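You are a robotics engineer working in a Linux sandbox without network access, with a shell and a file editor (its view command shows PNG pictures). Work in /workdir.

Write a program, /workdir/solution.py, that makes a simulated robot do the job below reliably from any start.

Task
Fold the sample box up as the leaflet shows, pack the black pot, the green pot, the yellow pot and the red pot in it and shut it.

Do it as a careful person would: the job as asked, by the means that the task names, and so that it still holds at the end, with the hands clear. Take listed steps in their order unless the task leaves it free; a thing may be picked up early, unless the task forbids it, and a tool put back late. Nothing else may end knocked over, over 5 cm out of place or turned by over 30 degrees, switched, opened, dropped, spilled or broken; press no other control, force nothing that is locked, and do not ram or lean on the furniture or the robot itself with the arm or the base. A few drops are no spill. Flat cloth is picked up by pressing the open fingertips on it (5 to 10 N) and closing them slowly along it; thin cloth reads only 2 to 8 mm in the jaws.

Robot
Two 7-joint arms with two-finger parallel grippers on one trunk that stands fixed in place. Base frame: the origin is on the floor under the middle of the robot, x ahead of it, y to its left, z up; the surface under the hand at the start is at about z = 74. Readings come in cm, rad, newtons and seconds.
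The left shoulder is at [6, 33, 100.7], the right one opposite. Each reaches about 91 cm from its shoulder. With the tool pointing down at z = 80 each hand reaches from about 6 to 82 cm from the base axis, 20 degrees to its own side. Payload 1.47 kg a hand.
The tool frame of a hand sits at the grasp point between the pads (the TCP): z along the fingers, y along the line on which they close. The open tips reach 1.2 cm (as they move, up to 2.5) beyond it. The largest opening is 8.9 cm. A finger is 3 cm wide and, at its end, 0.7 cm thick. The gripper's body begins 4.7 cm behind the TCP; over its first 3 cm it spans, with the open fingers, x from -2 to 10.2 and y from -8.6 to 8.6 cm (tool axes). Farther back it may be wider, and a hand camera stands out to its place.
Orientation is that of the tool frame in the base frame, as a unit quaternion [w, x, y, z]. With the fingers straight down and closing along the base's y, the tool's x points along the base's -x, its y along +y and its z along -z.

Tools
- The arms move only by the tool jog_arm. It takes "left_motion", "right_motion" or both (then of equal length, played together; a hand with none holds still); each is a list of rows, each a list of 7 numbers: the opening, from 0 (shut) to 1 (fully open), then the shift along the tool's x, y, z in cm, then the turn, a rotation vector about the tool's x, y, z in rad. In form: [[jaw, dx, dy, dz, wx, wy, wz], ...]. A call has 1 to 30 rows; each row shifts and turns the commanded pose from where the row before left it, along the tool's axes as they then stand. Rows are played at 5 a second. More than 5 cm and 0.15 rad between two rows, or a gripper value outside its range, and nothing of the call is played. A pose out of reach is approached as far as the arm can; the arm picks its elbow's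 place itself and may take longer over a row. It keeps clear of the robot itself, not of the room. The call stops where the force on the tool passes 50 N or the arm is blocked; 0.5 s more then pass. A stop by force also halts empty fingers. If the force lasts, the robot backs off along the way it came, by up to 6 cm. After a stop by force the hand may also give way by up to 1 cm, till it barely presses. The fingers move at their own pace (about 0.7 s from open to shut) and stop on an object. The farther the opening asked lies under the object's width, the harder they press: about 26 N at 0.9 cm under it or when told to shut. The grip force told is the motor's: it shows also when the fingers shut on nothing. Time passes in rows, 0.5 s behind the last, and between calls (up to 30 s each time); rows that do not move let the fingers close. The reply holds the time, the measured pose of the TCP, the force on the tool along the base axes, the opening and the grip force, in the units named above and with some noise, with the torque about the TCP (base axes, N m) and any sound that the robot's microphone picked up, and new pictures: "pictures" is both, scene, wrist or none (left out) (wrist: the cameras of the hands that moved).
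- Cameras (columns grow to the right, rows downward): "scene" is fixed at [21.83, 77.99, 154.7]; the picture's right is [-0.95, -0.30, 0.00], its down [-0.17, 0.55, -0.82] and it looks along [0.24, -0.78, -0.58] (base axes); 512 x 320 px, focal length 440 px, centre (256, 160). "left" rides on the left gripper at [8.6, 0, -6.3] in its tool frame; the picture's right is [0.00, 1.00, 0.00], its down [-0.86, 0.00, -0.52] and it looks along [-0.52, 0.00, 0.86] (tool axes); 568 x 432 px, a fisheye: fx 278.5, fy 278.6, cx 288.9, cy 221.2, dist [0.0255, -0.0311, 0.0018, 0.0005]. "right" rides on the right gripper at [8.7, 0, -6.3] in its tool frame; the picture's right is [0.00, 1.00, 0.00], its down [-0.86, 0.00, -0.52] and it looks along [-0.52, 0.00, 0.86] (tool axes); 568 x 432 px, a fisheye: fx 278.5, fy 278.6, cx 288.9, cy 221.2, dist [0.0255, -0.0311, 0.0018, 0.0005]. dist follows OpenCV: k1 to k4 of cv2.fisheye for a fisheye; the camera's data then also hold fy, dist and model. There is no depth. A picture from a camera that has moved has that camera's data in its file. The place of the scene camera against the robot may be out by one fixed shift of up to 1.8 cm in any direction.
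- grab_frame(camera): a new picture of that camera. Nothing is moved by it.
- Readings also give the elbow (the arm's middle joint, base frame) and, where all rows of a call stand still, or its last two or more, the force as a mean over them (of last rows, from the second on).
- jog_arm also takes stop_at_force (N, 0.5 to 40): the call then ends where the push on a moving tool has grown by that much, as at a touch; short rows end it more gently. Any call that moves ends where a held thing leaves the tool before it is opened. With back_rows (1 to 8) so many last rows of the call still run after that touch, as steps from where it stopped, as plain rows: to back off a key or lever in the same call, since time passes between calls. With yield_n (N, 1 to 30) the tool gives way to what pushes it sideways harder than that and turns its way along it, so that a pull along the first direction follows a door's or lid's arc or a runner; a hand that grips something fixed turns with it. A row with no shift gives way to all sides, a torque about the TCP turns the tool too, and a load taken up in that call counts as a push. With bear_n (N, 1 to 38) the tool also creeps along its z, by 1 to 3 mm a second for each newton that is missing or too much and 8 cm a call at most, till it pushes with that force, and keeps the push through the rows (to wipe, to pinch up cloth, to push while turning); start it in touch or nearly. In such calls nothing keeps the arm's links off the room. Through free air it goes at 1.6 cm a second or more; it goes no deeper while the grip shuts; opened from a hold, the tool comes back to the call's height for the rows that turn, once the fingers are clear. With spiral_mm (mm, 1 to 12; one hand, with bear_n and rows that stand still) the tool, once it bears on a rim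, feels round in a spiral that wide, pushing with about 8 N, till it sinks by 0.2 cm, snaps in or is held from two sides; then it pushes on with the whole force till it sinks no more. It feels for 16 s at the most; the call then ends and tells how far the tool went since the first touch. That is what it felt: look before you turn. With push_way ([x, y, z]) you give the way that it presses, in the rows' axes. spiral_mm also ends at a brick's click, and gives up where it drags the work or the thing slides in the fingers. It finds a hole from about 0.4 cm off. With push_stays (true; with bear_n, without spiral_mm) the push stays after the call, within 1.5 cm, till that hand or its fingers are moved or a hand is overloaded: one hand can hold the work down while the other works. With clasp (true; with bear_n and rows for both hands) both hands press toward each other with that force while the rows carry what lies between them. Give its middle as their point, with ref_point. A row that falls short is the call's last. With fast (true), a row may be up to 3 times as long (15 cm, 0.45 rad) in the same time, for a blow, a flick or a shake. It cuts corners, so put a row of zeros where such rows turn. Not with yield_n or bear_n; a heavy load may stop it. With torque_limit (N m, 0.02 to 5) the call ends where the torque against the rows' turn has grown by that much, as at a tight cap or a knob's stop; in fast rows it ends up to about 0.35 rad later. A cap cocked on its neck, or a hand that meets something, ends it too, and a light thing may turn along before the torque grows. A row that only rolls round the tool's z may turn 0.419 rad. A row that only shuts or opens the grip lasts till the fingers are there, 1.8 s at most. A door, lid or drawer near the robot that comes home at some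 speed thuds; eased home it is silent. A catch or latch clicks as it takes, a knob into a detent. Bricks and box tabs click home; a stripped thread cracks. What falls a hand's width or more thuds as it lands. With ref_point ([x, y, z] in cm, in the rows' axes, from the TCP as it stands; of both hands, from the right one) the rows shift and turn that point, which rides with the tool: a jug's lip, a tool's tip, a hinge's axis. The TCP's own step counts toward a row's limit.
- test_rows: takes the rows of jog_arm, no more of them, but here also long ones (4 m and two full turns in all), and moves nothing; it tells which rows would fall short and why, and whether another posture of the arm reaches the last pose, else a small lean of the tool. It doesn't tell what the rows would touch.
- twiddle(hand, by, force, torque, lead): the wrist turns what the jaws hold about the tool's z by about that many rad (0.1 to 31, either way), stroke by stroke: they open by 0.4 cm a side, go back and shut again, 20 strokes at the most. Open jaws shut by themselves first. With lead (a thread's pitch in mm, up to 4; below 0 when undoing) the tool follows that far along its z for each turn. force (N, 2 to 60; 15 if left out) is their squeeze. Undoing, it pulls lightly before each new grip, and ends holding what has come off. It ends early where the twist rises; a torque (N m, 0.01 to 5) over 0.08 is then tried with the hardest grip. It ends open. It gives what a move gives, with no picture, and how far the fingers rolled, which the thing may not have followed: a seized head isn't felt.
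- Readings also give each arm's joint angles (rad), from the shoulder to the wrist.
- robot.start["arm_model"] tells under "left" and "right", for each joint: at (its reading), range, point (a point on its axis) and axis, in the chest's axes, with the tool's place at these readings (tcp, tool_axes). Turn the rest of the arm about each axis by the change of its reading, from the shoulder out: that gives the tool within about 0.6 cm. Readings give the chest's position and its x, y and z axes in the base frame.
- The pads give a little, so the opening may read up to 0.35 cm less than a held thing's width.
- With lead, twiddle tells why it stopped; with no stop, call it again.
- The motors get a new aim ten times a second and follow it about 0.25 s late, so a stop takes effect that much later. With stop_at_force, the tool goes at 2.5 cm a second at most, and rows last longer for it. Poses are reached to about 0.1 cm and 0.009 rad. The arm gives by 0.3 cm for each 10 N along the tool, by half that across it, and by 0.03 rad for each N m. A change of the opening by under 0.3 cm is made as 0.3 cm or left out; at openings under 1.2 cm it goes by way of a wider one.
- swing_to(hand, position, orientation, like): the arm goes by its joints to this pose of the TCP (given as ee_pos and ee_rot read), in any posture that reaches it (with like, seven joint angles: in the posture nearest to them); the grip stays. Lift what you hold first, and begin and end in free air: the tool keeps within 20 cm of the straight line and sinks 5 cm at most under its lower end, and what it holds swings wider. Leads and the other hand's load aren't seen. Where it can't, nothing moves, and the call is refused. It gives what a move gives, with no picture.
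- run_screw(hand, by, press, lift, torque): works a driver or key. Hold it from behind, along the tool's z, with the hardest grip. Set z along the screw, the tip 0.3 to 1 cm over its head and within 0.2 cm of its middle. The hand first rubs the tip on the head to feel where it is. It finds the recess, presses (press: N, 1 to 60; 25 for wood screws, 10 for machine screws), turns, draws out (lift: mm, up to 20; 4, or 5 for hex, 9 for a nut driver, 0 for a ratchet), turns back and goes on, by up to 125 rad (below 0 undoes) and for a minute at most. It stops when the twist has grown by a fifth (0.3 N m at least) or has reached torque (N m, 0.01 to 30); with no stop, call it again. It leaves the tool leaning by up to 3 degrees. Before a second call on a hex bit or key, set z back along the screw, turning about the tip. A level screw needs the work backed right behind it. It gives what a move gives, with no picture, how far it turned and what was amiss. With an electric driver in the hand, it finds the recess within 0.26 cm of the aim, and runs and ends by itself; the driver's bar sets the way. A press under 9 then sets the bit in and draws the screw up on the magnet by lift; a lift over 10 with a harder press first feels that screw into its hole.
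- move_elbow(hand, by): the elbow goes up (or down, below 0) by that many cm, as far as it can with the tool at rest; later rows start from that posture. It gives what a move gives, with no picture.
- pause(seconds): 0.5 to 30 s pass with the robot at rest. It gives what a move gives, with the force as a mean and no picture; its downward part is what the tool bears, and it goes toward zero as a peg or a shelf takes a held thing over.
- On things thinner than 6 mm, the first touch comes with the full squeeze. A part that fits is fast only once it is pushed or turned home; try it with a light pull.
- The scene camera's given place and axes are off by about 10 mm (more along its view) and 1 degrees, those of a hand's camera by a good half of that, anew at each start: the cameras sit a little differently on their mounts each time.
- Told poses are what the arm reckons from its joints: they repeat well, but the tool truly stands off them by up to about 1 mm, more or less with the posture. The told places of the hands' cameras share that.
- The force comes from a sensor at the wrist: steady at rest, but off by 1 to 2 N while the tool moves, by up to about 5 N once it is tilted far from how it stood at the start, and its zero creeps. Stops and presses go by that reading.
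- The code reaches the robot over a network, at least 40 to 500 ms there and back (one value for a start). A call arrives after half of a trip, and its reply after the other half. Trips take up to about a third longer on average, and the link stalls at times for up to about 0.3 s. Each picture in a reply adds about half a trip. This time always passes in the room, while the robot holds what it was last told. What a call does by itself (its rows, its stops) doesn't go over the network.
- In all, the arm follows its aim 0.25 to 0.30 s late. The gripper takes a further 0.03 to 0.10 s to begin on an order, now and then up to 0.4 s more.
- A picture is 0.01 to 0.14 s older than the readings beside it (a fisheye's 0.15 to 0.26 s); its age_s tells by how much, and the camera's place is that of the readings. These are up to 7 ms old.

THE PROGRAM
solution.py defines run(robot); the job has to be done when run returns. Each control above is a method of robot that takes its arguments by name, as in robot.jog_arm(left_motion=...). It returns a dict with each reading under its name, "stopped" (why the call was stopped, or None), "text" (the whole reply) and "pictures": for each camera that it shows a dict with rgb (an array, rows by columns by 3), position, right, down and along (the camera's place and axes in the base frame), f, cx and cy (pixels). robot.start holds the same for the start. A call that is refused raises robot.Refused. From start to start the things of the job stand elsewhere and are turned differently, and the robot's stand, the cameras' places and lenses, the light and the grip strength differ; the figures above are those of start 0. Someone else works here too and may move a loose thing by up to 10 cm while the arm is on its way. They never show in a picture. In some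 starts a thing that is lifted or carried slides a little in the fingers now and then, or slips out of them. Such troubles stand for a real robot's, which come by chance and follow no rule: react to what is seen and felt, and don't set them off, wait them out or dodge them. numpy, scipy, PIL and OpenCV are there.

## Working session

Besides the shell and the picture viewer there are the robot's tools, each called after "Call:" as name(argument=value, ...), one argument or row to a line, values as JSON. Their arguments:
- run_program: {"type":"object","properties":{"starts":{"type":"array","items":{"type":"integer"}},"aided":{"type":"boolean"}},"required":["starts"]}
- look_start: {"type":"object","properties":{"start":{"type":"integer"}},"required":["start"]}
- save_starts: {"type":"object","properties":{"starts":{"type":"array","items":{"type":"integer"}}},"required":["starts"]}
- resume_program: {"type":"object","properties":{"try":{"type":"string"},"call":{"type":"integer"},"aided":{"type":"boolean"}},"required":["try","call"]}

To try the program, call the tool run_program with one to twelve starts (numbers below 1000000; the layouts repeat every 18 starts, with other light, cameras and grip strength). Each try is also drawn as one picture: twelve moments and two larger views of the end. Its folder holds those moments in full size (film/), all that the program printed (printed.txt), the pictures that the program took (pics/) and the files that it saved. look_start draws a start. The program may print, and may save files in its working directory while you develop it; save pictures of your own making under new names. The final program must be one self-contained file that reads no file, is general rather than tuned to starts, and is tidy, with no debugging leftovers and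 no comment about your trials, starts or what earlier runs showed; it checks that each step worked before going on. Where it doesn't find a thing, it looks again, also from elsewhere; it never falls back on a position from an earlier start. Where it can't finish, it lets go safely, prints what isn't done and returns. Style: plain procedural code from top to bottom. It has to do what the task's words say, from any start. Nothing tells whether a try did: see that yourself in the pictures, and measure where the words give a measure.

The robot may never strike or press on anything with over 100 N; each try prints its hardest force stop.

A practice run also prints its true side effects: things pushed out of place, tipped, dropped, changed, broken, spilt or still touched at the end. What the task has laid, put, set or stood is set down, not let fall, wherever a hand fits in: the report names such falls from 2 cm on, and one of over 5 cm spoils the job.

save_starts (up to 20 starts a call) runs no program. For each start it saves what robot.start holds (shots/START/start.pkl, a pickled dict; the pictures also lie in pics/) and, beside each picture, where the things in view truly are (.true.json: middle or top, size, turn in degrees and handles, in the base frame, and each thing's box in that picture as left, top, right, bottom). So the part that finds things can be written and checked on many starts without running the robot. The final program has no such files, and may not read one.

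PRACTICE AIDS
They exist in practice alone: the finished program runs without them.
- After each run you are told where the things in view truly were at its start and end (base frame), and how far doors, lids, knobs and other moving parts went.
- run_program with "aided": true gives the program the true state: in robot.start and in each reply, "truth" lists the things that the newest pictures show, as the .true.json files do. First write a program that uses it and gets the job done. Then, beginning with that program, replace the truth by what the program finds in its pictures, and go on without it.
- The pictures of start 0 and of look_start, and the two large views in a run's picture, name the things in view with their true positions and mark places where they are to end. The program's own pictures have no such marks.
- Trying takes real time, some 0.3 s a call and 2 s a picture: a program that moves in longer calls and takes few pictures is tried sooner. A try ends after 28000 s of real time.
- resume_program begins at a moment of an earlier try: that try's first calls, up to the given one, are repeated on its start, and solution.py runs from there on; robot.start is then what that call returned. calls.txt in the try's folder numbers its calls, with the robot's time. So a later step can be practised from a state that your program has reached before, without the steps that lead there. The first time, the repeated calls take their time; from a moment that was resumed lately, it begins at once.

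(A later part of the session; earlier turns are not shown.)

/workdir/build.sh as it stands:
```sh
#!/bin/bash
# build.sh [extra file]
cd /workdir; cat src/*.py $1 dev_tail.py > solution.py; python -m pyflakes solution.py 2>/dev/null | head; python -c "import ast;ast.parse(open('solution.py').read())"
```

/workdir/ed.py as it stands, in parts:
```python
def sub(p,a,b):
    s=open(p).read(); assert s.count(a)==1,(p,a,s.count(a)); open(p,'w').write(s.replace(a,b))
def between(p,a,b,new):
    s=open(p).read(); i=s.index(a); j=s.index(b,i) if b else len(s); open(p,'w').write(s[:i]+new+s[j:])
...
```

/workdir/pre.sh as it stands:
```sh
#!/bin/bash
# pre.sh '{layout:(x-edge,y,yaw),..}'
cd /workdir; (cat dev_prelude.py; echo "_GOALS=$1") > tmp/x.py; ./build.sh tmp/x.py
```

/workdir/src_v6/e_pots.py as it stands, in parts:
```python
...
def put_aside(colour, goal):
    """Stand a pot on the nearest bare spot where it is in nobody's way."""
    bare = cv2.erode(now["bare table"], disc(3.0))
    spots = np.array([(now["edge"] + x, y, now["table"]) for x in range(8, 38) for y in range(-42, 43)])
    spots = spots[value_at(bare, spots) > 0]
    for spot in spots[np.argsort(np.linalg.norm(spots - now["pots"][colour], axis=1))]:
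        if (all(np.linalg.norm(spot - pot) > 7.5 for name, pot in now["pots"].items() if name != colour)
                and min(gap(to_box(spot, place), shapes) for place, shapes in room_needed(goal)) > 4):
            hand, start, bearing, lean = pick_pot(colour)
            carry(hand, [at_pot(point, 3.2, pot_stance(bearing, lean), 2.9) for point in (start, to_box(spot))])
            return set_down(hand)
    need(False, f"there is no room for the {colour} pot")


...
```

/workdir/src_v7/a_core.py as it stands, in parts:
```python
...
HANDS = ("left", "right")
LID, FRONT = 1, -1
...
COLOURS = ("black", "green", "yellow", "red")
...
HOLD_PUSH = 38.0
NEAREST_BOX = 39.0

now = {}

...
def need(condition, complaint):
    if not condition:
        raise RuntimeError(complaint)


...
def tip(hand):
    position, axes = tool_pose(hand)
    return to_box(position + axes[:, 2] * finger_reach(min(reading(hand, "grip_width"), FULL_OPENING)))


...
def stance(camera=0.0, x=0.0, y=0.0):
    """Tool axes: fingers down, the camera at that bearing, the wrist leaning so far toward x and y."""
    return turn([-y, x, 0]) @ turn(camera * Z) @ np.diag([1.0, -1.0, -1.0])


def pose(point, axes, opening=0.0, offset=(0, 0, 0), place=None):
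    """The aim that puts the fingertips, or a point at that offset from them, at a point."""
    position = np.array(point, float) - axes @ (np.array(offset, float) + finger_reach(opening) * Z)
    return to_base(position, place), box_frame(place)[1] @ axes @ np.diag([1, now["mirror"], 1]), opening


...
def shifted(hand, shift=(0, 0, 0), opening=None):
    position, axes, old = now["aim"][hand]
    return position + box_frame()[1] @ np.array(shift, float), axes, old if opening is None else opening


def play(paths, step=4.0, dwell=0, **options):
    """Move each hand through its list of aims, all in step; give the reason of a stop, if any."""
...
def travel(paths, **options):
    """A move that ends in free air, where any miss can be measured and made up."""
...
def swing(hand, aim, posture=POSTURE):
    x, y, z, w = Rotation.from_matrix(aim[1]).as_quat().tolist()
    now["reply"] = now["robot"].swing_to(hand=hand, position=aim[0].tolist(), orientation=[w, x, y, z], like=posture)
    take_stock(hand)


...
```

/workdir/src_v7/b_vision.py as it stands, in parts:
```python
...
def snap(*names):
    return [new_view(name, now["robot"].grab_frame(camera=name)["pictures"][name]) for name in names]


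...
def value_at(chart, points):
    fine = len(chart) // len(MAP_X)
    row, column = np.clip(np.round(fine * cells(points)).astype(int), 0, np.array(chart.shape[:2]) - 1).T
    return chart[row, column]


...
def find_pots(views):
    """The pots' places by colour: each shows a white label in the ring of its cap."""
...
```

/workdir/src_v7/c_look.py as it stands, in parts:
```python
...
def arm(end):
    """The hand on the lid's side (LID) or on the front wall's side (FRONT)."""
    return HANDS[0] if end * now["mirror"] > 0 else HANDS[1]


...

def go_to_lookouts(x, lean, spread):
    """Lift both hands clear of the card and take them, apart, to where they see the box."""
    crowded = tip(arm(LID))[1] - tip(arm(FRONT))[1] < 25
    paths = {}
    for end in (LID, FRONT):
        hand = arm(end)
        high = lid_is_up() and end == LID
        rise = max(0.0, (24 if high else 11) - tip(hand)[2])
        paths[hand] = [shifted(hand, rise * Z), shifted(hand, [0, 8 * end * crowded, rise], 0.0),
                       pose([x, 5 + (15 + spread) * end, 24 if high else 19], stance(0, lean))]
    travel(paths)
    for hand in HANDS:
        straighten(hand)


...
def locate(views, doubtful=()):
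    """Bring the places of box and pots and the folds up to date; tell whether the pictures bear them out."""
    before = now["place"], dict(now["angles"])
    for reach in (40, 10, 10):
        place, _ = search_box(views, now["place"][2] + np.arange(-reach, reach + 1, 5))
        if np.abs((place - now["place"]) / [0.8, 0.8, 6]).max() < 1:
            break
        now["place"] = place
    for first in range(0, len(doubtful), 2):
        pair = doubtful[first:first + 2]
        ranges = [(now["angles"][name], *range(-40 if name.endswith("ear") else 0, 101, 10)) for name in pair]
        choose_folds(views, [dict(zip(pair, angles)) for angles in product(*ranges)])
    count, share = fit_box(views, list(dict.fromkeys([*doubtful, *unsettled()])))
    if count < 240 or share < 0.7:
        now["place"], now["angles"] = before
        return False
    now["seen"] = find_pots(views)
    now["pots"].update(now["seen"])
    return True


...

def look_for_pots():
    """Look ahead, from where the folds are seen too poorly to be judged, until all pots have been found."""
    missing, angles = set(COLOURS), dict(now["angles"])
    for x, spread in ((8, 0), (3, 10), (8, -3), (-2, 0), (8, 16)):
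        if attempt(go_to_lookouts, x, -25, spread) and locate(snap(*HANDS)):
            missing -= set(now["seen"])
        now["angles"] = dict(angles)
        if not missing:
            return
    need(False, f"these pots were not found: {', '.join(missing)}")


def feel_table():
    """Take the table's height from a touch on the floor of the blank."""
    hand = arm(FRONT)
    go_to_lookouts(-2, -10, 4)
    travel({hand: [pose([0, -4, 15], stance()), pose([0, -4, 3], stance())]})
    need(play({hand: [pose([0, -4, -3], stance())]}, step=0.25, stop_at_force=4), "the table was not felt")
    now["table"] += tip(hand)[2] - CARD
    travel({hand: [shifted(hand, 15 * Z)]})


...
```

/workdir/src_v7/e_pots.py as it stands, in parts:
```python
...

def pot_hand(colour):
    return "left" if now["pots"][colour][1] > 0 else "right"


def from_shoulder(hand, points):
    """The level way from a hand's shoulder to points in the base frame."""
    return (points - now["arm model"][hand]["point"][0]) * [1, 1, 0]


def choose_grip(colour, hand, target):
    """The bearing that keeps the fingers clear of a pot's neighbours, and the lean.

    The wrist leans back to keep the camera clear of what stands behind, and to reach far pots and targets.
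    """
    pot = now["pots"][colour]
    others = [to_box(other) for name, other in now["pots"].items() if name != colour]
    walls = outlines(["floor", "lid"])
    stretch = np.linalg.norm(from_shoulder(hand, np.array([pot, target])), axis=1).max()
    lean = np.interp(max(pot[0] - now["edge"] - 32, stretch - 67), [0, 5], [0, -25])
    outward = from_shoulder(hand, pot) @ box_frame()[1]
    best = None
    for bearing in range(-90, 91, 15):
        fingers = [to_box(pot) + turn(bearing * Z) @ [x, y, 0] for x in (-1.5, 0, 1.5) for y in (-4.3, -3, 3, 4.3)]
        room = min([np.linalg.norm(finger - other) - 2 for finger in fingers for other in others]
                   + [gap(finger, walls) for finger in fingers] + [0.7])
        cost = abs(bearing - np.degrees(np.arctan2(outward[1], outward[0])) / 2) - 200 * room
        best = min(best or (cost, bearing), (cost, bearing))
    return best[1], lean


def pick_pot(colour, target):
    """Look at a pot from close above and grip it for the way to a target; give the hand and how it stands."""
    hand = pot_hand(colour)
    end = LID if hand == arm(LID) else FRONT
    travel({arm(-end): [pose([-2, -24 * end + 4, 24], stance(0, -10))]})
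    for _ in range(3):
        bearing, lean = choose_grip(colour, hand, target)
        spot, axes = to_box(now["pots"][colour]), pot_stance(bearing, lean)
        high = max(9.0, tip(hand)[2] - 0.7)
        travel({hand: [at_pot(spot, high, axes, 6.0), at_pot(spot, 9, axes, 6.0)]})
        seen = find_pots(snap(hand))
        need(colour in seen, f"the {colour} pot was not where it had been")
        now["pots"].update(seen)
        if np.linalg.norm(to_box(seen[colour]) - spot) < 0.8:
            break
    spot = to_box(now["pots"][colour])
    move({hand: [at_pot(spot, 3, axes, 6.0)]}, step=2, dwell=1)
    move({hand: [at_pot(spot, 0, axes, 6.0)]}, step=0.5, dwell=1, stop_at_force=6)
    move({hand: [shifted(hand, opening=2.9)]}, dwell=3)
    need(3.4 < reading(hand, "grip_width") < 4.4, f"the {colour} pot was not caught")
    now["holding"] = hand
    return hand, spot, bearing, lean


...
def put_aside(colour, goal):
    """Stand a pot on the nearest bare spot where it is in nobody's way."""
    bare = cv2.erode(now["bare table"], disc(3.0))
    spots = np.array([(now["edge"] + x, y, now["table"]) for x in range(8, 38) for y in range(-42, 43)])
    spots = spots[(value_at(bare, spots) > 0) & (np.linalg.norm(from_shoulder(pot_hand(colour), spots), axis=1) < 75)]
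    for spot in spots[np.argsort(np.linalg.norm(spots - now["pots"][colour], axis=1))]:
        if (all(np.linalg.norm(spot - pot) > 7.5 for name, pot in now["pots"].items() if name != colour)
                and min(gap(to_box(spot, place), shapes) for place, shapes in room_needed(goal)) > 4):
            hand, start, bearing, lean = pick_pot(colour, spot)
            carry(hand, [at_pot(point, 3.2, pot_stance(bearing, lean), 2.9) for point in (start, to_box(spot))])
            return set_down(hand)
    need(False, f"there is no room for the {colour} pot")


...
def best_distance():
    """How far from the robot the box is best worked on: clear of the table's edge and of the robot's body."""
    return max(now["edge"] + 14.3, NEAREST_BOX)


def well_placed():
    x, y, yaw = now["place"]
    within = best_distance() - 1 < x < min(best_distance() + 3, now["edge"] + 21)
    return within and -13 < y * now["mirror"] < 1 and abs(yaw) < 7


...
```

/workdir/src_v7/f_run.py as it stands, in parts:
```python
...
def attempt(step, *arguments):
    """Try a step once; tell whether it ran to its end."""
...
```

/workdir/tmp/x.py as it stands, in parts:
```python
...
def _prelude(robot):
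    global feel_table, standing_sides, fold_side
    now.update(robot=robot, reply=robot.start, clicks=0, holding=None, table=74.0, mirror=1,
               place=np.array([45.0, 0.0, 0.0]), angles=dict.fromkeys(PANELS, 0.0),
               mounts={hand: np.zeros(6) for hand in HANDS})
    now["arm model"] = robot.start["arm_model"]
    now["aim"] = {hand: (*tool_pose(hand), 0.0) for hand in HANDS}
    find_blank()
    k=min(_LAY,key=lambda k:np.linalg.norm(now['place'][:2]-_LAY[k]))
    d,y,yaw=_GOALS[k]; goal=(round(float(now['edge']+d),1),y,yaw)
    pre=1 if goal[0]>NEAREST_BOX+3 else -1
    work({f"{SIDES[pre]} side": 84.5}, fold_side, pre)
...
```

```bash
cd /workdir && cat ed.py && python3 - <<'EOF'
exec(open('ed.py').read())
sub(C,'''def go_to_lookouts(x, lean, spread):
    """Lift both hands clear of the card and take them, apart, to where they see the box."""
''','''def stand_off():
    """Lift the hands high and swing the arms apart by their joints, whichever has a free way first."""
    for hand in HANDS:
        play({hand: [shifted(hand, max(0.0, 26 - tip(hand)[2]) * Z)]})
    for end in (LID, FRONT, LID):
        with suppress(now["robot"].Refused):
            swing(arm(end), pose([-5, 26 * end, 30], stance(60 * end), place=AHEAD))


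def go_to_lookouts(x, lean, spread, place=None):
    """Lift both hands clear of the card and take them, apart, to where they see the box or another place."""
''')
sub(C,'''24 if high else 19], stance(0, lean))]
    travel(paths)
''','''24 if high else 19], stance(0, lean), place=place)]
    if not attempt(travel, paths):
        stand_off()
        travel({hand: path[-1:] for hand, path in paths.items()})
''')
sub(C,'''    before = now["place"], dict(now["angles"])
''','''    now["seen"] = find_pots(views)
    now["pots"].update(now["seen"])
    before = now["place"], dict(now["angles"])
''')
sub(C,'''        return False
    now["seen"] = find_pots(views)
    now["pots"].update(now["seen"])
    return True
''','''        return False
    return True
''')
between(C,'def look_for_pots():','def feel_table():','''def look_for_pots():
    """Look ahead, from where the folds are seen too poorly to be judged, until box and pots have been found."""
    missing, angles = {"box", *(f"{colour} pot" for colour in COLOURS)}, dict(now["angles"])
    middle = None if well_placed() else (best_distance(), -5 * now["mirror"], 0)
    for x, spread, place in ((8, 0, None), (3, 10, middle), (8, -3, middle), (-2, 0, None), (8, 16, middle)):
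        if attempt(go_to_lookouts, x, -25, spread, place):
            if locate(snap(*HANDS)):
                missing.discard("box")
            missing -= {f"{colour} pot" for colour in now["seen"]}
        now["angles"] = dict(angles)
        if not missing:
            return
    need(False, f"not found: {', '.join(sorted(missing))}")


''')
sub(C,'''    for end in (LID, FRONT):
        swing(arm(end), pose([-5, 26 * end, 30], stance(60 * end)))
    for x in (0, -6, 5, 0):''','''    stand_off()
    for x in (0, -6, 5, 0):''')
sub(A,'NEAREST_BOX = 39.0\n','NEAREST_BOX = 39.0\nAHEAD = (45.0, 0.0, 0.0)\n')
sub(F,'place=np.array([45.0, 0.0, 0.0])','place=np.array(AHEAD)')
between(E,'def pot_hand(colour):','def choose_grip','''def from_shoulder(hand, point):
    """The level way from a hand's shoulder to a point in the base frame."""
    return (point - now["arm model"][hand]["point"][0]) * [1, 1, 0]


def stretch(hand, *points):
    return max(np.linalg.norm(from_shoulder(hand, point)) for point in points)


def pot_hand(colour, target):
    """The hand that has to stretch least to carry a pot to a target."""
    return min(HANDS, key=lambda hand: stretch(hand, now["pots"][colour], target))


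''')
sub(E,'''    stretch = np.linalg.norm(from_shoulder(hand, np.array([pot, target])), axis=1).max()
    lean = np.interp(max(pot[0] - now["edge"] - 32, stretch - 67), [0, 5], [0, -25])
''','''    lean = np.interp(max(pot[0] - now["edge"] - 32, stretch(hand, pot, target) - 67), [0, 5], [0, -25])
''')
sub(E,'    hand = pot_hand(colour)\n','    hand = pot_hand(colour, target)\n')
sub(E,'''    spots = spots[(value_at(bare, spots) > 0) & (np.linalg.norm(from_shoulder(pot_hand(colour), spots), axis=1) < 75)]
''','''    spots = spots[value_at(bare, spots) > 0]
''')
sub(E,'''        if (all(np.linalg.norm(spot - pot) > 7.5''','''        if (stretch(pot_hand(colour, spot), spot) < 75
                and all(np.linalg.norm(spot - pot) > 7.5''')
EOF
diff src_v7/c_look.py src/c_look.py | head -90; awk 'length>120' src/*.py; ./res.sh 79 391 120 'look_for_pots(); print({c:np.round(p[:2]).tolist() for c,p in now["pots"].items()}); make_room(); print(now["place"])'
```

```text
def sub(p,a,b):
    s=open(p).read(); assert s.count(a)==1,(p,a,s.count(a)); open(p,'w').write(s.replace(a,b))
def between(p,a,b,new):
    s=open(p).read(); i=s.index(a); j=s.index(b,i) if b else len(s); open(p,'w').write(s[:i]+new+s[j:])
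A,B,C,D,E,F=[f'/workdir/src/{n}.py' for n in ('a_core','b_vision','c_look','d_fold','e_pots','f_run')]
14,15c14,24
< def go_to_lookouts(x, lean, spread):
<     """Lift both hands clear of the card and take them, apart, to where they see the box."""
---
> def stand_off():
>     """Lift the hands high and swing the arms apart by their joints, whichever has a free way first."""
>     for hand in HANDS:
>         play({hand: [shifted(hand, max(0.0, 26 - tip(hand)[2]) * Z)]})
>     for end in (LID, FRONT, LID):
>         with suppress(now["robot"].Refused):
>             swing(arm(end), pose([-5, 26 * end, 30], stance(60 * end), place=AHEAD))
> 
> 
> def go_to_lookouts(x, lean, spread, place=None):
>     """Lift both hands clear of the card and take them, apart, to where they see the box or another place."""
23,24c32,35
<                        pose([x, 5 + (15 + spread) * end, 24 if high else 19], stance(0, lean))]
<     travel(paths)
---
>                        pose([x, 5 + (15 + spread) * end, 24 if high else 19], stance(0, lean), place=place)]
>     if not attempt(travel, paths):
>         stand_off()
>         travel({hand: path[-1:] for hand, path in paths.items()})
39a51,52
>     now["seen"] = find_pots(views)
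>     now["pots"].update(now["seen"])
54,55d66
<     now["seen"] = find_pots(views)
<     now["pots"].update(now["seen"])
67,71c78,85
<     """Look ahead, from where the folds are seen too poorly to be judged, until all pots have been found."""
<     missing, angles = set(COLOURS), dict(now["angles"])
<     for x, spread in ((8, 0), (3, 10), (8, -3), (-2, 0), (8, 16)):
<         if attempt(go_to_lookouts, x, -25, spread) and locate(snap(*HANDS)):
<             missing -= set(now["seen"])
---
>     """Look ahead, from where the folds are seen too poorly to be judged, until box and pots have been found."""
>     missing, angles = {"box", *(f"{colour} pot" for colour in COLOURS)}, dict(now["angles"])
>     middle = None if well_placed() else (best_distance(), -5 * now["mirror"], 0)
>     for x, spread, place in ((8, 0, None), (3, 10, middle), (8, -3, middle), (-2, 0, None), (8, 16, middle)):
>         if attempt(go_to_lookouts, x, -25, spread, place):
>             if locate(snap(*HANDS)):
>                 missing.discard("box")
>             missing -= {f"{colour} pot" for colour in now["seen"]}
75c89
<     need(False, f"these pots were not found: {', '.join(missing)}")
---
>     need(False, f"not found: {', '.join(sorted(missing))}")
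96,97c110
<     for end in (LID, FRONT):
<         swing(arm(end), pose([-5, 26 * end, 30], stance(60 * end)))
---
>     stand_off()
```

```bash
cd /workdir && sed -n '118,124p' runs/079_start391/calls.txt | cut -c1-160; head -3 runs/079_start391/calls.txt | cut -c1-200
```

```text
118 234.0 s jog_arm
119 235.7 s jog_arm
120 237.1 s jog_arm
121 238.7 s jog_arm
122 239.6 s jog_arm
123 240.4 s jog_arm
124 241.3 s jog_arm
1 5.0 s swing_to
2 9.8 s swing_to
3 11.7 s jog_arm
```

Call:
resume_program(
  try="079_start391",
  call=120,
  aided=true,
)

```text
start 391: the program ran to its end; ended at 345 s after 62 calls; force stops 0; side effects: none; picture: runs/080_start391/film.png
truly, at the start (base frame, cm): sample box middle [36.3, -13.9, 74.1], turned -162.0 degrees; black pot middle [43.8, 9.2, 75.2], turned 62.0 degrees; sample box inside top [36.4, -14.0, 74.3], turned -162.0 degrees; green pot middle [50.7, 16.6, 75.2], turned 127.0 degrees; yellow pot middle [57.4, -2.9, 75.2], turned -96.0 degrees; red pot middle [56.7, -14.2, 75.2], turned 106.0 degrees; sample box left front ear middle [42.9, 0.2, 74.1], turned to -0.0 degrees (shut 90.0, open 0.0); sample box inner wall middle [31.0, 2.2, 74.1], turned to -0.0 degrees (shut 90.0, open 0.0); sample box wall top middle [31.9, -0.5, 74.1], turned to -0.0 degrees (shut 90.0, open 0.0); sample box back wall middle [39.9, -24.5, 74.1], turned to -0.0 degrees (shut 90.0, open 0.0); sample box front wall middle [32.8, -3.2, 74.1], turned to -0.0 degrees (shut 90.0, open 0.0); sample box left back ear middle [50.0, -21.1, 74.1], turned to 0.0 degrees (shut 90.0, open 0.0); sample box left side middle [46.5, -10.5, 74.1], turned to -0.0 degrees (shut 90.0, open 0.0); sample box right back ear middle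 [29.7, -27.8, 74.1], turned to 0.0 degrees (shut 90.0, open 0.0); sample box lid middle [43.3, -34.7, 74.1], turned to 0.0 degrees (shut 90.0, open 0.0); sample box right side middle [26.2, -17.2, 74.1], turned to -0.0 degrees (shut 90.0, open 0.0)
truly, at the end (base frame, cm): sample box middle [38.9, 5.9, 74.2], turned -180.0 degrees; black pot middle [51.8, 24.2, 75.2], turned 63.0 degrees; sample box inside top [38.9, 5.7, 74.3], turned -180.0 degrees; green pot middle [56.8, 17.1, 75.2], turned 127.0 degrees; yellow pot middle [44.7, 30.1, 75.2], turned -97.0 degrees; red pot middle [56.9, -7.9, 75.2], turned 107.0 degrees; sample box left front ear middle [49.5, 17.2, 74.2], turned to 0.3 degrees (shut 90.0, open 0.0); sample box left lid wing middle [48.7, -16.3, 74.2], turned to 0.1 degrees (shut 90.0, open 0.0); sample box front wall middle [38.8, 17.1, 74.2], turned to 0.3 degrees (shut 90.0, open 0.0); sample box lid middle [39.0, -16.0, 74.1], turned to 0.1 degrees (shut 90.0, open 0.0); sample box wall top middle [38.8, 20.0, 74.2], turned to -0.0 degrees (shut 90.0, open 0.0); sample box left back ear middle [49.7, -5.2, 74.2], turned to 0.2 degrees (shut 90.0, open 0.0); sample box inner wall middle [38.8, 22.9, 74.2], turned to -0.0 degrees (shut 90.0, open 0.0); sample box left side middle [49.6, 6.0, 74.2], turned to 0.4 degrees (shut 90.0, open 0.0); sample box back wall middle [39.0, -5.3, 74.2], turned to -0.2 degrees (shut 90.0, open 0.0); sample box right front ear middle [30.0, 17.1, 76.7], turned to -9.9 degrees (shut 90.0, open 0.0)
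truly, parts that move: sample box left front ear turns from 90 (shut) to 0 (open) degrees: -0 at the start, -0 to 0.3 on the way, 0.3 at the end; sample box inner wall turns from 90 (shut) to 0 (open) degrees: -0 at the start, -0 to -0 on the way, -0 at the end; sample box wall top turns from 90 (shut) to 0 (open) degrees: -0 at the start, -0 to -0 on the way, -0 at the end; sample box back wall turns from 90 (shut) to 0 (open) degrees: -0 at the start, -0.3 to 0.2 on the way, -0.2 at the end; sample box front wall turns from 90 (shut) to 0 (open) degrees: -0 at the start, -0 to 0.3 on the way, 0.3 at the end; sample box left back ear turns from 90 (shut) to 0 (open) degrees: 0 at the start, 0 to 0.2 on the way, 0.2 at the end; sample box left side turns from 90 (shut) to 0 (open) degrees: -0 at the start, -0 to 0.4 on the way, 0.4 at the end; sample box right back ear turns from 90 (shut) to 0 (open) degrees: 0 at the start, -23.3 to 0.1 on the way, -9.9 at the end
travel: a pose was out of reach
{'black': [52.0, 24.0], 'green': [57.0, 17.0], 'red': [57.0, 5.0], 'yellow': [44.0, 24.0]}
[38.90258444  6.03762054  0.11104631]
```

```bash
cd /workdir && ./pre.sh '{8:(19,-18,-30),10:(12,-19,36),4:(15,-5,40),3:(14,8,36),12:(13,-20,-30),14:(13,12,-30)}' && tail -14 solution.py | head -3
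```

```text
    _note('   FIT',np.round(now['place'],2).tolist(),q[0],round(q[1],2),' '.join(f"{''.join(w[0] for w in n.split()) if ' ' in n else n}={v:.0f}" for n,v in now['angles'].items() if abs(v)>1.5),f'{_tm.time()-t:.1f}s', {h:np.round(m,2).tolist() for h,m in now['mounts'].items()} if k.get('calibrate') else '')
    return q
_run=run
```

Call:
run_program(
  starts=[404,406,400,399,408,410],
  aided=true,
)

```text
start 404: the program ran to its end; ended at 404 s after 224 calls; force stops 0; side effects: none; picture: runs/081_start404/film.png
truly, at the start (base frame, cm): sample box middle [53.3, -1.5, 74.1], turned -5.0 degrees; black pot middle [71.9, 27.8, 75.2], turned 73.0 degrees; sample box inside top [53.3, -1.4, 74.3], turned -5.0 degrees; green pot middle [72.4, 18.6, 75.2], turned 83.0 degrees; yellow pot middle [70.5, 11.5, 75.2], turned -153.0 degrees; red pot middle [72.0, -6.2, 75.2], turned 126.0 degrees; sample box left lid wing middle [45.5, 21.5, 74.1], turned to 0.0 degrees (shut 90.0, open 0.0); sample box left back ear middle [43.6, 10.5, 74.1], turned to 0.0 degrees (shut 90.0, open 0.0); sample box front wall middle [52.3, -12.7, 74.1], turned to -0.0 degrees (shut 90.0, open 0.0); sample box left front ear middle [41.7, -11.8, 74.1], turned to -0.0 degrees (shut 90.0, open 0.0); sample box wall top middle [52.1, -15.6, 74.1], turned to -0.0 degrees (shut 90.0, open 0.0); sample box inner wall middle [51.8, -18.4, 74.1], turned to -0.0 degrees (shut 90.0, open 0.0); sample box lid middle [55.2, 20.3, 74.1], turned to 0.0 degrees (shut 90.0, open 0.0); sample box left side middle [42.6, -0.6, 74.1], turned to -0.0 degrees (shut 90.0, open 0.0); sample box back wall middle [54.2, 9.7, 74.1], turned to -0.0 degrees (shut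 90.0, open 0.0); sample box lid flap middle [56.0, 30.5, 74.1], turned to 0.0 degrees (shut 90.0, open 0.0)
truly, at the end (base frame, cm): sample box middle [54.4, -18.1, 74.1], turned -29.0 degrees; black pot middle [71.9, 27.8, 75.2], turned 73.0 degrees; sample box inside top [54.4, -17.9, 74.3], turned -29.0 degrees; green pot middle [65.9, 33.0, 75.2], turned 80.0 degrees; yellow pot middle [72.0, 38.0, 75.2], turned -153.0 degrees; red pot middle [71.9, -22.1, 75.2], turned 127.0 degrees; sample box left lid wing middle [56.9, 6.1, 74.2], turned to 0.2 degrees (shut 90.0, open 0.0); sample box left front ear middle [39.5, -22.6, 74.2], turned to 0.1 degrees (shut 90.0, open 0.0); sample box lid middle [65.2, 1.0, 74.2], turned to 0.0 degrees (shut 90.0, open 0.0); sample box front wall middle [48.8, -27.9, 74.2], turned to 0.0 degrees (shut 90.0, open 0.0); sample box wall top middle [47.4, -30.4, 74.2], turned to 0.0 degrees (shut 90.0, open 0.0); sample box inner wall middle [46.0, -32.9, 74.2], turned to 0.0 degrees (shut 90.0, open 0.0); sample box left back ear middle [50.5, -3.1, 74.2], turned to 0.3 degrees (shut 90.0, open 0.0); sample box back wall middle [59.9, -8.3, 74.2], turned to 0.0 degrees (shut 90.0, open 0.0); sample box right front ear middle [56.5, -32.2, 76.7], turned to -9.2 degrees (shut 90.0, open 0.0); sample box left side middle [45.0, -12.8, 74.2], turned to 0.2 degrees (shut 90.0, open 0.0)
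truly, parts that move: sample box left lid wing turns from 90 (shut) to 0 (open) degrees: 0 at the start, 0 to 0.2 on the way, 0.2 at the end; sample box left back ear turns from 90 (shut) to 0 (open) degrees: 0 at the start, 0 to 0.3 on the way, 0.3 at the end; sample box front wall turns from 90 (shut) to 0 (open) degrees: -0 at the start, -0 to -0 on the way, 0 at the end; sample box left front ear turns from 90 (shut) to 0 (open) degrees: -0 at the start, -0 to 0.1 on the way, 0.1 at the end; sample box wall top turns from 90 (shut) to 0 (open) degrees: -0 at the start, -0 to -0 on the way, 0 at the end; sample box inner wall turns from 90 (shut) to 0 (open) degrees: -0 at the start, -0 to -0 on the way, 0 at the end; sample box lid turns from 90 (shut) to 0 (open) degrees: 0 at the start, -0.1 to 0.2 on the way, 0 at the end; sample box left side turns from 90 (shut) to 0 (open) degrees: -0 at the start, -0 to 0.2 on the way, 0.2 at the end
PRELUDE (54.0, -18, -30) [ 54.4 -18.1 -29.4] {'red': [72.0, -22.0], 'green': [66.0, 33.0], 'black': [72.0, 28.0], 'yellow': [72.0, 38.0]}
PRELUDE DONE, call 129
fold_side: a pose was out of reach
fold_side: a pose was out of reach
fold_side: a pose was out of reach
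fold_side: a pose was out of reach
fold_side: a pose was out of reach
Gave up: could not fold the near side
Not done: fold walls, fold lid, pack pots, shut box

start 406: the program ran to its end; ended at 224 s after 110 calls; force stops 0; side effects: sb box lid is still touched; sb box flap is still touched; sb box left dust is still touched; picture: runs/081_start406/film.png
truly, at the start (base frame, cm): sample box middle [44.6, 6.8, 74.1], turned -15.0 degrees; black pot middle [67.5, 26.3, 75.2], turned -176.0 degrees; sample box inside top [44.7, 7.0, 74.3], turned -15.0 degrees; green pot middle [66.8, 17.1, 75.2], turned -130.0 degrees; yellow pot middle [66.2, -0.7, 75.2], turned 104.0 degrees; red pot middle [65.8, -12.4, 75.2], turned 87.0 degrees; sample box inner wall middle [40.2, -9.6, 74.1], turned to -0.0 degrees (shut 90.0, open 0.0); sample box wall top middle [41.0, -6.8, 74.1], turned to -0.0 degrees (shut 90.0, open 0.0); sample box front wall middle [41.7, -4.0, 74.1], turned to -0.0 degrees (shut 90.0, open 0.0); sample box right front ear middle [52.0, -6.8, 74.1], turned to -0.0 degrees (shut 90.0, open 0.0); sample box left front ear middle [31.4, -1.2, 74.1], turned to -0.0 degrees (shut 90.0, open 0.0); sample box right side middle [55.0, 4.0, 74.1], turned to -0.0 degrees (shut 90.0, open 0.0); sample box lid middle [50.4, 28.0, 74.1], turned to 0.0 degrees (shut 90.0, open 0.0); sample box left lid wing middle [41.1, 30.8, 74.1], turned to 0.0 degrees (shut 90.0, open 0.0); sample box lid flap middle [53.0, 37.9, 74.1], turned to 0.0 degrees (shut 90.0, open 0.0); sample box left side middle [34.3, 9.6, 74.1], turned to -0.0 degrees (shut 90.0, open 0.0)
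truly, at the end (base frame, cm): sample box middle [39.6, -18.8, 74.1], turned 36.0 degrees; black pot middle [67.5, 26.3, 75.2], turned -176.0 degrees; sample box inside top [39.5, -18.7, 74.3], turned 36.0 degrees; green pot middle [66.8, 17.1, 75.2], turned -130.0 degrees; yellow pot middle [66.2, -0.7, 75.2], turned 104.0 degrees; red pot middle [65.8, -12.4, 75.2], turned 87.0 degrees; sample box left side middle [32.8, -23.7, 76.7], turned to 85.2 degrees (shut 90.0, open 0.0); sample box left front ear middle [39.1, -33.0, 76.7], turned to -7.8 degrees (shut 90.0, open 0.0); sample box right side middle [48.3, -12.6, 74.2], turned to 0.2 degrees (shut 90.0, open 0.0); sample box front wall middle [46.2, -27.9, 74.2], turned to 0.2 degrees (shut 90.0, open 0.0); sample box right front ear middle [54.9, -21.7, 74.2], turned to 0.3 degrees (shut 90.0, open 0.0); sample box wall top middle [47.9, -30.3, 74.2], turned to -0.0 degrees (shut 90.0, open 0.0); sample box inner wall middle [49.5, -32.6, 74.2], turned to -0.0 degrees (shut 90.0, open 0.0); sample box left back ear middle [26.0, -14.9, 76.7], turned to -7.8 degrees (shut 90.0, open 0.0); sample box back wall middle [33.1, -9.7, 74.1], turned to 0.0 degrees (shut 90.0, open 0.0); sample box right back ear middle [41.8, -3.5, 74.2], turned to 0.2 degrees (shut 90.0, open 0.0)
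truly, parts that move: sample box inner wall turns from 90 (shut) to 0 (open) degrees: -0 at the start, -0 to -0 on the way, -0 at the end; sample box wall top turns from 90 (shut) to 0 (open) degrees: -0 at the start, -0 to -0 on the way, -0 at the end; sample box front wall turns from 90 (shut) to 0 (open) degrees: -0 at the start, -0 to 0.3 on the way, 0.2 at the end; sample box right front ear turns from 90 (shut) to 0 (open) degrees: -0 at the start, -0 to 0.3 on the way, 0.3 at the end; sample box left front ear turns from 90 (shut) to 0 (open) degrees: -0 at the start, -20.2 to -0 on the way, -7.8 at the end; sample box right side turns from 90 (shut) to 0 (open) degrees: -0 at the start, -0 to 0.2 on the way, 0.2 at the end; sample box lid turns from 90 (shut) to 0 (open) degrees: 0 at the start, -0.1 to 0 on the way, -0 at the end; sample box left lid wing turns from 90 (shut) to 0 (open) degrees: 0 at the start, 0 to 0 on the way, 0 at the end
PRELUDE (40.0, -19, 36) [ 39.8 -19.1  36.4] {'green': [67.0, 17.0], 'black': [67.0, 26.0], 'red': [66.0, -12.0], 'yellow': [66.0, -1.0]}
PRELUDE DONE, call 70
survey: the blank was not found
survey: the blank was not found
Gave up: the blank was not found
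Not done: find blank, fold walls, fold lid, pack pots, shut box

start 400: the program ran to its end; ended at 993 s after 425 calls; force stops 0; side effects: none; picture: runs/081_start400/film.png
truly, at the start (base frame, cm): sample box middle [39.1, -7.7, 74.1], turned -4.0 degrees; black pot middle [57.5, 8.1, 75.2], turned -38.0 degrees; sample box inside top [39.1, -7.5, 74.3], turned -4.0 degrees; green pot middle [49.9, -28.2, 75.2], turned -153.0 degrees; yellow pot middle [56.9, -6.9, 75.2], turned -82.0 degrees; red pot middle [57.3, -14.6, 75.2], turned -52.0 degrees; sample box inner wall middle [37.9, -24.6, 74.1], turned to -0.0 degrees (shut 90.0, open 0.0); sample box wall top middle [38.1, -21.8, 74.1], turned to -0.0 degrees (shut 90.0, open 0.0); sample box front wall middle [38.3, -18.9, 74.1], turned to -0.0 degrees (shut 90.0, open 0.0); sample box lid middle [40.7, 14.2, 74.1], turned to 0.0 degrees (shut 90.0, open 0.0); sample box back wall middle [39.9, 3.5, 74.1], turned to -0.0 degrees (shut 90.0, open 0.0); sample box right front ear middle [49.0, -19.7, 74.1], turned to -0.0 degrees (shut 90.0, open 0.0); sample box left lid wing middle [31.1, 15.2, 74.1], turned to 0.0 degrees (shut 90.0, open 0.0); sample box left back ear middle [29.3, 4.2, 74.1], turned to 0.0 degrees (shut 90.0, open 0.0); sample box right lid wing middle [50.4, 13.8, 74.1], turned to 0.0 degrees (shut 90.0, open 0.0); sample box lid flap middle [41.4, 24.4, 74.1], turned to 0.0 degrees (shut 90.0, open 0.0)
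truly, at the end (base frame, cm): sample box inside top [39.3, -7.9, 74.3], turned -1.0 degrees; sample box wall top middle [39.1, -16.4, 79.3], turned to 88.6 degrees (shut 90.0, open 0.0); sample box front wall middle [39.1, -16.7, 76.7], turned to 89.4 degrees (shut 90.0, open 0.0); sample box inner wall middle [39.1, -16.0, 76.8], turned to 90.6 degrees (shut 90.0, open 0.0); sample box lid flap middle [39.2, -15.5, 76.5], turned to 85.1 degrees (shut 90.0, open 0.0); sample box lid middle [39.3, -7.3, 78.9], turned to 94.6 degrees (shut 90.0, open 0.0); sample box left lid wing middle [31.8, -7.4, 76.9], turned to 94.5 degrees (shut 90.0, open 0.0); sample box left side middle [31.1, -7.9, 76.7], turned to 89.7 degrees (shut 90.0, open 0.0); sample box right lid wing middle [46.8, -7.7, 76.9], turned to 95.1 degrees (shut 90.0, open 0.0); sample box right side middle [47.5, -8.2, 76.7], turned to 89.7 degrees (shut 90.0, open 0.0); sample box back wall middle [39.5, 0.7, 76.7], turned to 87.7 degrees (shut 90.0, open 0.0); sample box leaflet middle [73.0, -4.5, 87.3], turned -94.0 degrees
truly, parts that move: sample box inner wall turns from 90 (shut) to 0 (open) degrees: -0 at the start, -0 to 132.6 on the way, 90.6 at the end; sample box wall top turns from 90 (shut) to 0 (open) degrees: -0 at the start, -0.1 to 90.3 on the way, 88.6 at the end; sample box front wall turns from 90 (shut) to 0 (open) degrees: -0 at the start, -0.1 to 90.5 on the way, 89.4 at the end; sample box lid turns from 90 (shut) to 0 (open) degrees: 0 at the start, -0.3 to 94.6 on the way, 94.6 at the end; sample box back wall turns from 90 (shut) to 0 (open) degrees: -0 at the start, -1 to 90.5 on the way, 87.7 at the end; sample box right front ear turns from 90 (shut) to 0 (open) degrees: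 -0 at the start, -25.6 to 161.6 on the way, 89.6 at the end; sample box left lid wing turns from 90 (shut) to 0 (open) degrees: 0 at the start, -0.2 to 165 on the way, 94.5 at the end; sample box left back ear turns from 90 (shut) to 0 (open) degrees: 0 at the start, -22.4 to 164.1 on the way, 91.2 at the end
PRELUDE (35.0, -5, 40) [35.1 -5.  40. ] {'black': [57.0, 8.0], 'red': [57.0, -21.0], 'green': [50.0, -28.0], 'yellow': [57.0, -2.0]}
PRELUDE DONE, call 95
The box is folded, packed and shut.

start 399: the program ran to its end; ended at 1043 s after 449 calls; force stops 0; side effects: none; picture: runs/081_start399/film.png
truly, at the start (base frame, cm): sample box middle [35.7, -0.2, 74.1], turned -160.0 degrees; black pot middle [55.9, 1.4, 75.2], turned 150.0 degrees; sample box inside top [35.7, -0.4, 74.3], turned -160.0 degrees; green pot middle [58.6, 11.6, 75.2], turned -14.0 degrees; yellow pot middle [54.5, 21.3, 75.2], turned 19.0 degrees; red pot middle [58.2, -12.2, 75.2], turned 171.0 degrees; sample box left front ear middle [41.8, 14.0, 74.1], turned to -0.0 degrees (shut 90.0, open 0.0); sample box inner wall middle [29.8, 15.7, 74.1], turned to -0.0 degrees (shut 90.0, open 0.0); sample box wall top middle [30.8, 13.0, 74.1], turned to -0.0 degrees (shut 90.0, open 0.0); sample box front wall middle [31.8, 10.3, 74.1], turned to -0.0 degrees (shut 90.0, open 0.0); sample box back wall middle [39.5, -10.8, 74.1], turned to -0.0 degrees (shut 90.0, open 0.0); sample box right back ear middle [29.5, -14.4, 74.1], turned to 0.0 degrees (shut 90.0, open 0.0); sample box left side middle [45.7, 3.5, 74.1], turned to -0.0 degrees (shut 90.0, open 0.0); sample box lid middle [43.2, -20.8, 74.1], turned to 0.0 degrees (shut 90.0, open 0.0);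 sample box right lid wing middle [34.3, -24.5, 74.1], turned to 0.0 degrees (shut 90.0, open 0.0); sample box left back ear middle [49.6, -7.0, 74.1], turned to 0.0 degrees (shut 90.0, open 0.0)
truly, at the end (base frame, cm): sample box inside top [39.4, 2.2, 74.3], turned -179.0 degrees; sample box wall top middle [39.3, 10.7, 79.3], turned to 87.4 degrees (shut 90.0, open 0.0); sample box front wall middle [39.3, 11.0, 76.7], turned to 89.4 degrees (shut 90.0, open 0.0); sample box inner wall middle [39.3, 10.3, 76.8], turned to 91.8 degrees (shut 90.0, open 0.0); sample box lid flap middle [39.3, 9.9, 76.5], turned to 85.2 degrees (shut 90.0, open 0.0); sample box lid middle [39.4, 1.6, 78.9], turned to 94.5 degrees (shut 90.0, open 0.0); sample box right lid wing middle [31.9, 1.8, 76.9], turned to 94.7 degrees (shut 90.0, open 0.0); sample box right side middle [31.3, 2.2, 76.7], turned to 89.7 degrees (shut 90.0, open 0.0); sample box left lid wing middle [47.0, 2.0, 76.9], turned to 94.7 degrees (shut 90.0, open 0.0); sample box left side middle [47.6, 2.4, 76.7], turned to 89.7 degrees (shut 90.0, open 0.0); sample box back wall middle [39.5, -6.4, 76.7], turned to 87.8 degrees (shut 90.0, open 0.0); sample box leaflet middle [73.8, 9.3, 87.3], turned -90.0 degrees
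truly, parts that move: sample box left front ear turns from 90 (shut) to 0 (open) degrees: -0 at the start, -24.8 to 161.7 on the way, 89.6 at the end; sample box inner wall turns from 90 (shut) to 0 (open) degrees: -0 at the start, -0 to 132.9 on the way, 91.8 at the end; sample box wall top turns from 90 (shut) to 0 (open) degrees: -0 at the start, -0 to 89.3 on the way, 87.4 at the end; sample box front wall turns from 90 (shut) to 0 (open) degrees: -0 at the start, -0 to 90.6 on the way, 89.4 at the end; sample box back wall turns from 90 (shut) to 0 (open) degrees: -0 at the start, -1.1 to 90.5 on the way, 87.8 at the end; sample box right back ear turns from 90 (shut) to 0 (open) degrees: 0 at the start, -27.9 to 165.5 on the way, 92.1 at the end; sample box left side turns from 90 (shut) to 0 (open) degrees: -0 at the start, -0 to 145 on the way, 89.7 at the end; sample box lid turns from 90 (shut) to 0 (open) degrees: 0 at the start, -0.4 to 94.5 on the way, 94.5 at the end
PRELUDE (33.5, 8, 36) [33.5  7.9 35.4] {'black': [51.0, 14.0], 'green': [59.0, 12.0], 'red': [57.0, -32.0], 'yellow': [55.0, 21.0]}
PRELUDE DONE, call 111
The box is folded, packed and shut.

start 408: the program ran to its end; ended at 1085 s after 416 calls; force stops 0; side effects: none; picture: runs/081_start408/film.png
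truly, at the start (base frame, cm): sample box middle [39.5, -10.8, 74.1], turned -15.0 degrees; black pot middle [61.7, 2.3, 75.2], turned -49.0 degrees; sample box inside top [39.6, -10.6, 74.3], turned -15.0 degrees; green pot middle [59.2, 19.3, 75.2], turned -84.0 degrees; yellow pot middle [63.2, -13.3, 75.2], turned -148.0 degrees; red pot middle [58.0, -23.8, 75.2], turned -73.0 degrees; sample box lid middle [45.2, 10.4, 74.1], turned to 0.0 degrees (shut 90.0, open 0.0); sample box front wall middle [36.6, -21.6, 74.1], turned to -0.0 degrees (shut 90.0, open 0.0); sample box wall top middle [35.9, -24.4, 74.1], turned to -0.0 degrees (shut 90.0, open 0.0); sample box right front ear middle [46.9, -24.4, 74.1], turned to -0.0 degrees (shut 90.0, open 0.0); sample box inner wall middle [35.1, -27.2, 74.1], turned to -0.0 degrees (shut 90.0, open 0.0); sample box left lid wing middle [35.9, 13.2, 74.1], turned to 0.0 degrees (shut 90.0, open 0.0); sample box lid flap middle [47.8, 20.3, 74.1], turned to 0.0 degrees (shut 90.0, open 0.0); sample box right lid wing middle [54.6, 8.2, 74.1], turned to 0.0 degrees (shut 90.0, open 0.0); sample box back wall middle [42.4, 0.1, 74.1], turned to -0.0 degrees (shut 90.0, open 0.0); sample box right side middle [49.9, -13.6, 74.1], turned to -0.0 degrees (shut 90.0, open 0.0)
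truly, at the end (base frame, cm): sample box inside top [39.7, -5.8, 74.3], turned -1.0 degrees; sample box wall top middle [39.6, -14.3, 79.3], turned to 87.3 degrees (shut 90.0, open 0.0); sample box front wall middle [39.6, -14.7, 76.7], turned to 89.4 degrees (shut 90.0, open 0.0); sample box inner wall middle [39.6, -14.0, 76.8], turned to 91.9 degrees (shut 90.0, open 0.0); sample box lid flap middle [39.6, -13.5, 76.5], turned to 85.2 degrees (shut 90.0, open 0.0); sample box lid middle [39.8, -5.3, 78.9], turned to 94.5 degrees (shut 90.0, open 0.0); sample box left lid wing middle [32.2, -5.4, 76.9], turned to 94.0 degrees (shut 90.0, open 0.0); sample box left side middle [31.6, -5.9, 76.7], turned to 89.7 degrees (shut 90.0, open 0.0); sample box right lid wing middle [47.3, -5.6, 76.9], turned to 94.6 degrees (shut 90.0, open 0.0); sample box right side middle [47.9, -6.1, 76.7], turned to 89.7 degrees (shut 90.0, open 0.0); sample box back wall middle [39.8, 2.8, 76.7], turned to 87.8 degrees (shut 90.0, open 0.0)
truly, parts that move: sample box lid turns from 90 (shut) to 0 (open) degrees: 0 at the start, -0.3 to 94.5 on the way, 94.5 at the end; sample box front wall turns from 90 (shut) to 0 (open) degrees: -0 at the start, -0.2 to 90.6 on the way, 89.4 at the end; sample box wall top turns from 90 (shut) to 0 (open) degrees: -0 at the start, -0 to 89.1 on the way, 87.3 at the end; sample box right front ear turns from 90 (shut) to 0 (open) degrees: -0 at the start, -23.6 to 162.6 on the way, 89.6 at the end; sample box inner wall turns from 90 (shut) to 0 (open) degrees: -0 at the start, -0 to 130.5 on the way, 91.9 at the end; sample box left lid wing turns from 90 (shut) to 0 (open) degrees: 0 at the start, -0.1 to 162.8 on the way, 94 at the end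; sample box lid flap turns from 90 (shut) to 0 (open) degrees: 0 at the start, 0 to 124.1 on the way, 85.2 at the end; sample box right lid wing turns from 90 (shut) to 0 (open) degrees: 0 at the start, -0.1 to 163.7 on the way, 94.6 at the end
PRELUDE (38.0, -20, -30) [ 38.  -19.9 -29.4] {'black': [54.0, 25.0], 'green': [59.0, 19.0], 'red': [58.0, -24.0], 'yellow': [63.0, -13.0]}
PRELUDE DONE, call 78
The box is folded, packed and shut.

start 410: the program crashed; ended at 74 s after 36 calls; force stops 0; side effects: none; picture: runs/081_start410/film.png
truly, at the start (base frame, cm): sample box middle [50.5, -0.4, 74.1], turned 39.0 degrees; black pot middle [69.9, 11.7, 75.2], turned -139.0 degrees; sample box inside top [50.4, -0.3, 74.3], turned 39.0 degrees; green pot middle [70.6, 4.1, 75.2], turned 155.0 degrees; yellow pot middle [74.0, -8.3, 75.2], turned 20.0 degrees; red pot middle [71.5, -14.5, 75.2], turned -86.0 degrees; sample box right lid wing middle [44.1, 23.0, 74.1], turned to 0.0 degrees (shut 90.0, open 0.0); sample box lid middle [36.7, 16.7, 74.1], turned to -0.0 degrees (shut 90.0, open 0.0); sample box back wall middle [43.4, 8.4, 74.1], turned to -0.0 degrees (shut 90.0, open 0.0); sample box right back ear middle [51.8, 15.0, 74.1], turned to 0.0 degrees (shut 90.0, open 0.0); sample box left front ear middle [49.2, -15.9, 74.1], turned to -0.0 degrees (shut 90.0, open 0.0); sample box lid flap middle [30.3, 24.7, 74.1], turned to -0.0 degrees (shut 90.0, open 0.0); sample box left side middle [42.1, -7.1, 74.1], turned to 0.0 degrees (shut 90.0, open 0.0); sample box left lid wing middle [29.0, 10.9, 74.1], turned to 0.0 degrees (shut 90.0, open 0.0); sample box left back ear middle [35.1, 1.6, 74.1], turned to 0.0 degrees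 (shut 90.0, open 0.0); sample box right side middle [58.8, 6.3, 74.1], turned to -0.0 degrees (shut 90.0, open 0.0)
truly, at the end (base frame, cm): sample box middle [50.5, -0.4, 74.1], turned 39.0 degrees; black pot middle [69.9, 11.7, 75.2], turned -139.0 degrees; sample box inside top [50.4, -0.3, 74.3], turned 39.0 degrees; green pot middle [70.6, 4.1, 75.2], turned 155.0 degrees; yellow pot middle [74.0, -8.3, 75.2], turned 20.0 degrees; red pot middle [71.5, -14.5, 75.2], turned -86.0 degrees; sample box right lid wing middle [44.1, 23.0, 74.1], turned to 0.0 degrees (shut 90.0, open 0.0); sample box right back ear middle [51.8, 15.0, 74.2], turned to 0.0 degrees (shut 90.0, open 0.0); sample box left front ear middle [49.2, -15.9, 74.2], turned to 0.0 degrees (shut 90.0, open 0.0); sample box inner wall middle [61.1, -13.6, 74.2], turned to -0.0 degrees (shut 90.0, open 0.0); sample box wall top middle [59.3, -11.4, 74.2], turned to -0.0 degrees (shut 90.0, open 0.0); sample box front wall middle [57.5, -9.1, 74.2], turned to 0.0 degrees (shut 90.0, open 0.0); sample box lid middle [36.7, 16.7, 74.1], turned to -0.0 degrees (shut 90.0, open 0.0); sample box right side middle [58.8, 6.3, 74.2], turned to 0.0 degrees (shut 90.0, open 0.0); sample box back wall middle [43.4, 8.4, 74.1], turned to 0.0 degrees (shut 90.0, open 0.0); sample box lid flap middle [30.3, 24.7, 74.1], turned to -0.0 degrees (shut 90.0, open 0.0)
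truly, parts that move: sample box right lid wing turns from 90 (shut) to 0 (open) degrees: 0 at the start, 0 to 0 on the way, 0 at the end; sample box lid turns from 90 (shut) to 0 (open) degrees: -0 at the start, -0 to -0 on the way, -0 at the end; sample box back wall turns from 90 (shut) to 0 (open) degrees: -0 at the start, -0 to -0 on the way, 0 at the end; sample box right back ear turns from 90 (shut) to 0 (open) degrees: 0 at the start, 0 to 0 on the way, 0 at the end; sample box left front ear turns from 90 (shut) to 0 (open) degrees: -0 at the start, -0 to -0 on the way, 0 at the end; sample box lid flap turns from 90 (shut) to 0 (open) degrees: -0 at the start, -0 to -0 on the way, -0 at the end; sample box left side turns from 90 (shut) to 0 (open) degrees: 0 at the start, 0 to 0 on the way, 0 at the end; sample box left lid wing turns from 90 (shut) to 0 (open) degrees: 0 at the start, 0 to 0 on the way, -0 at the end
Traceback (most recent call last):
  File "solution.py", line 1430, in run
    if '_GOALS' not in globals() or _prelude(rb): _run(rb)
                                    ~~~~~~~~^^^^
  File "solution.py", line 1350, in _prelude
    work({f"{SIDES[pre]} side": 84.5}, fold_side, pre)
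    ~~~~^^^^^^^^^^^^^^^^^^^^^^^^^^^^^^^^^^^^^^^^^^^^^^
  File "solution.py", line 1288, in work
    make_room()
    ~~~~~~~~~^^
  File "solution.py", line 1247, in make_room
    look_for_pots()
    ~~~~~~~~~~~~~^^
  File "solution.py", line 622, in look_for_pots
    need(False, f"not found: {', '.join(sorted(missing))}")
    ~~~~^^^^^^^^^^^^^^^^^^^^^^^^^^^^^^^^^^^^^^^^^^^^^^^^^^^
  File "solution.py", line 57, in need
    raise RuntimeError(complaint)
RuntimeError: not found: box
```

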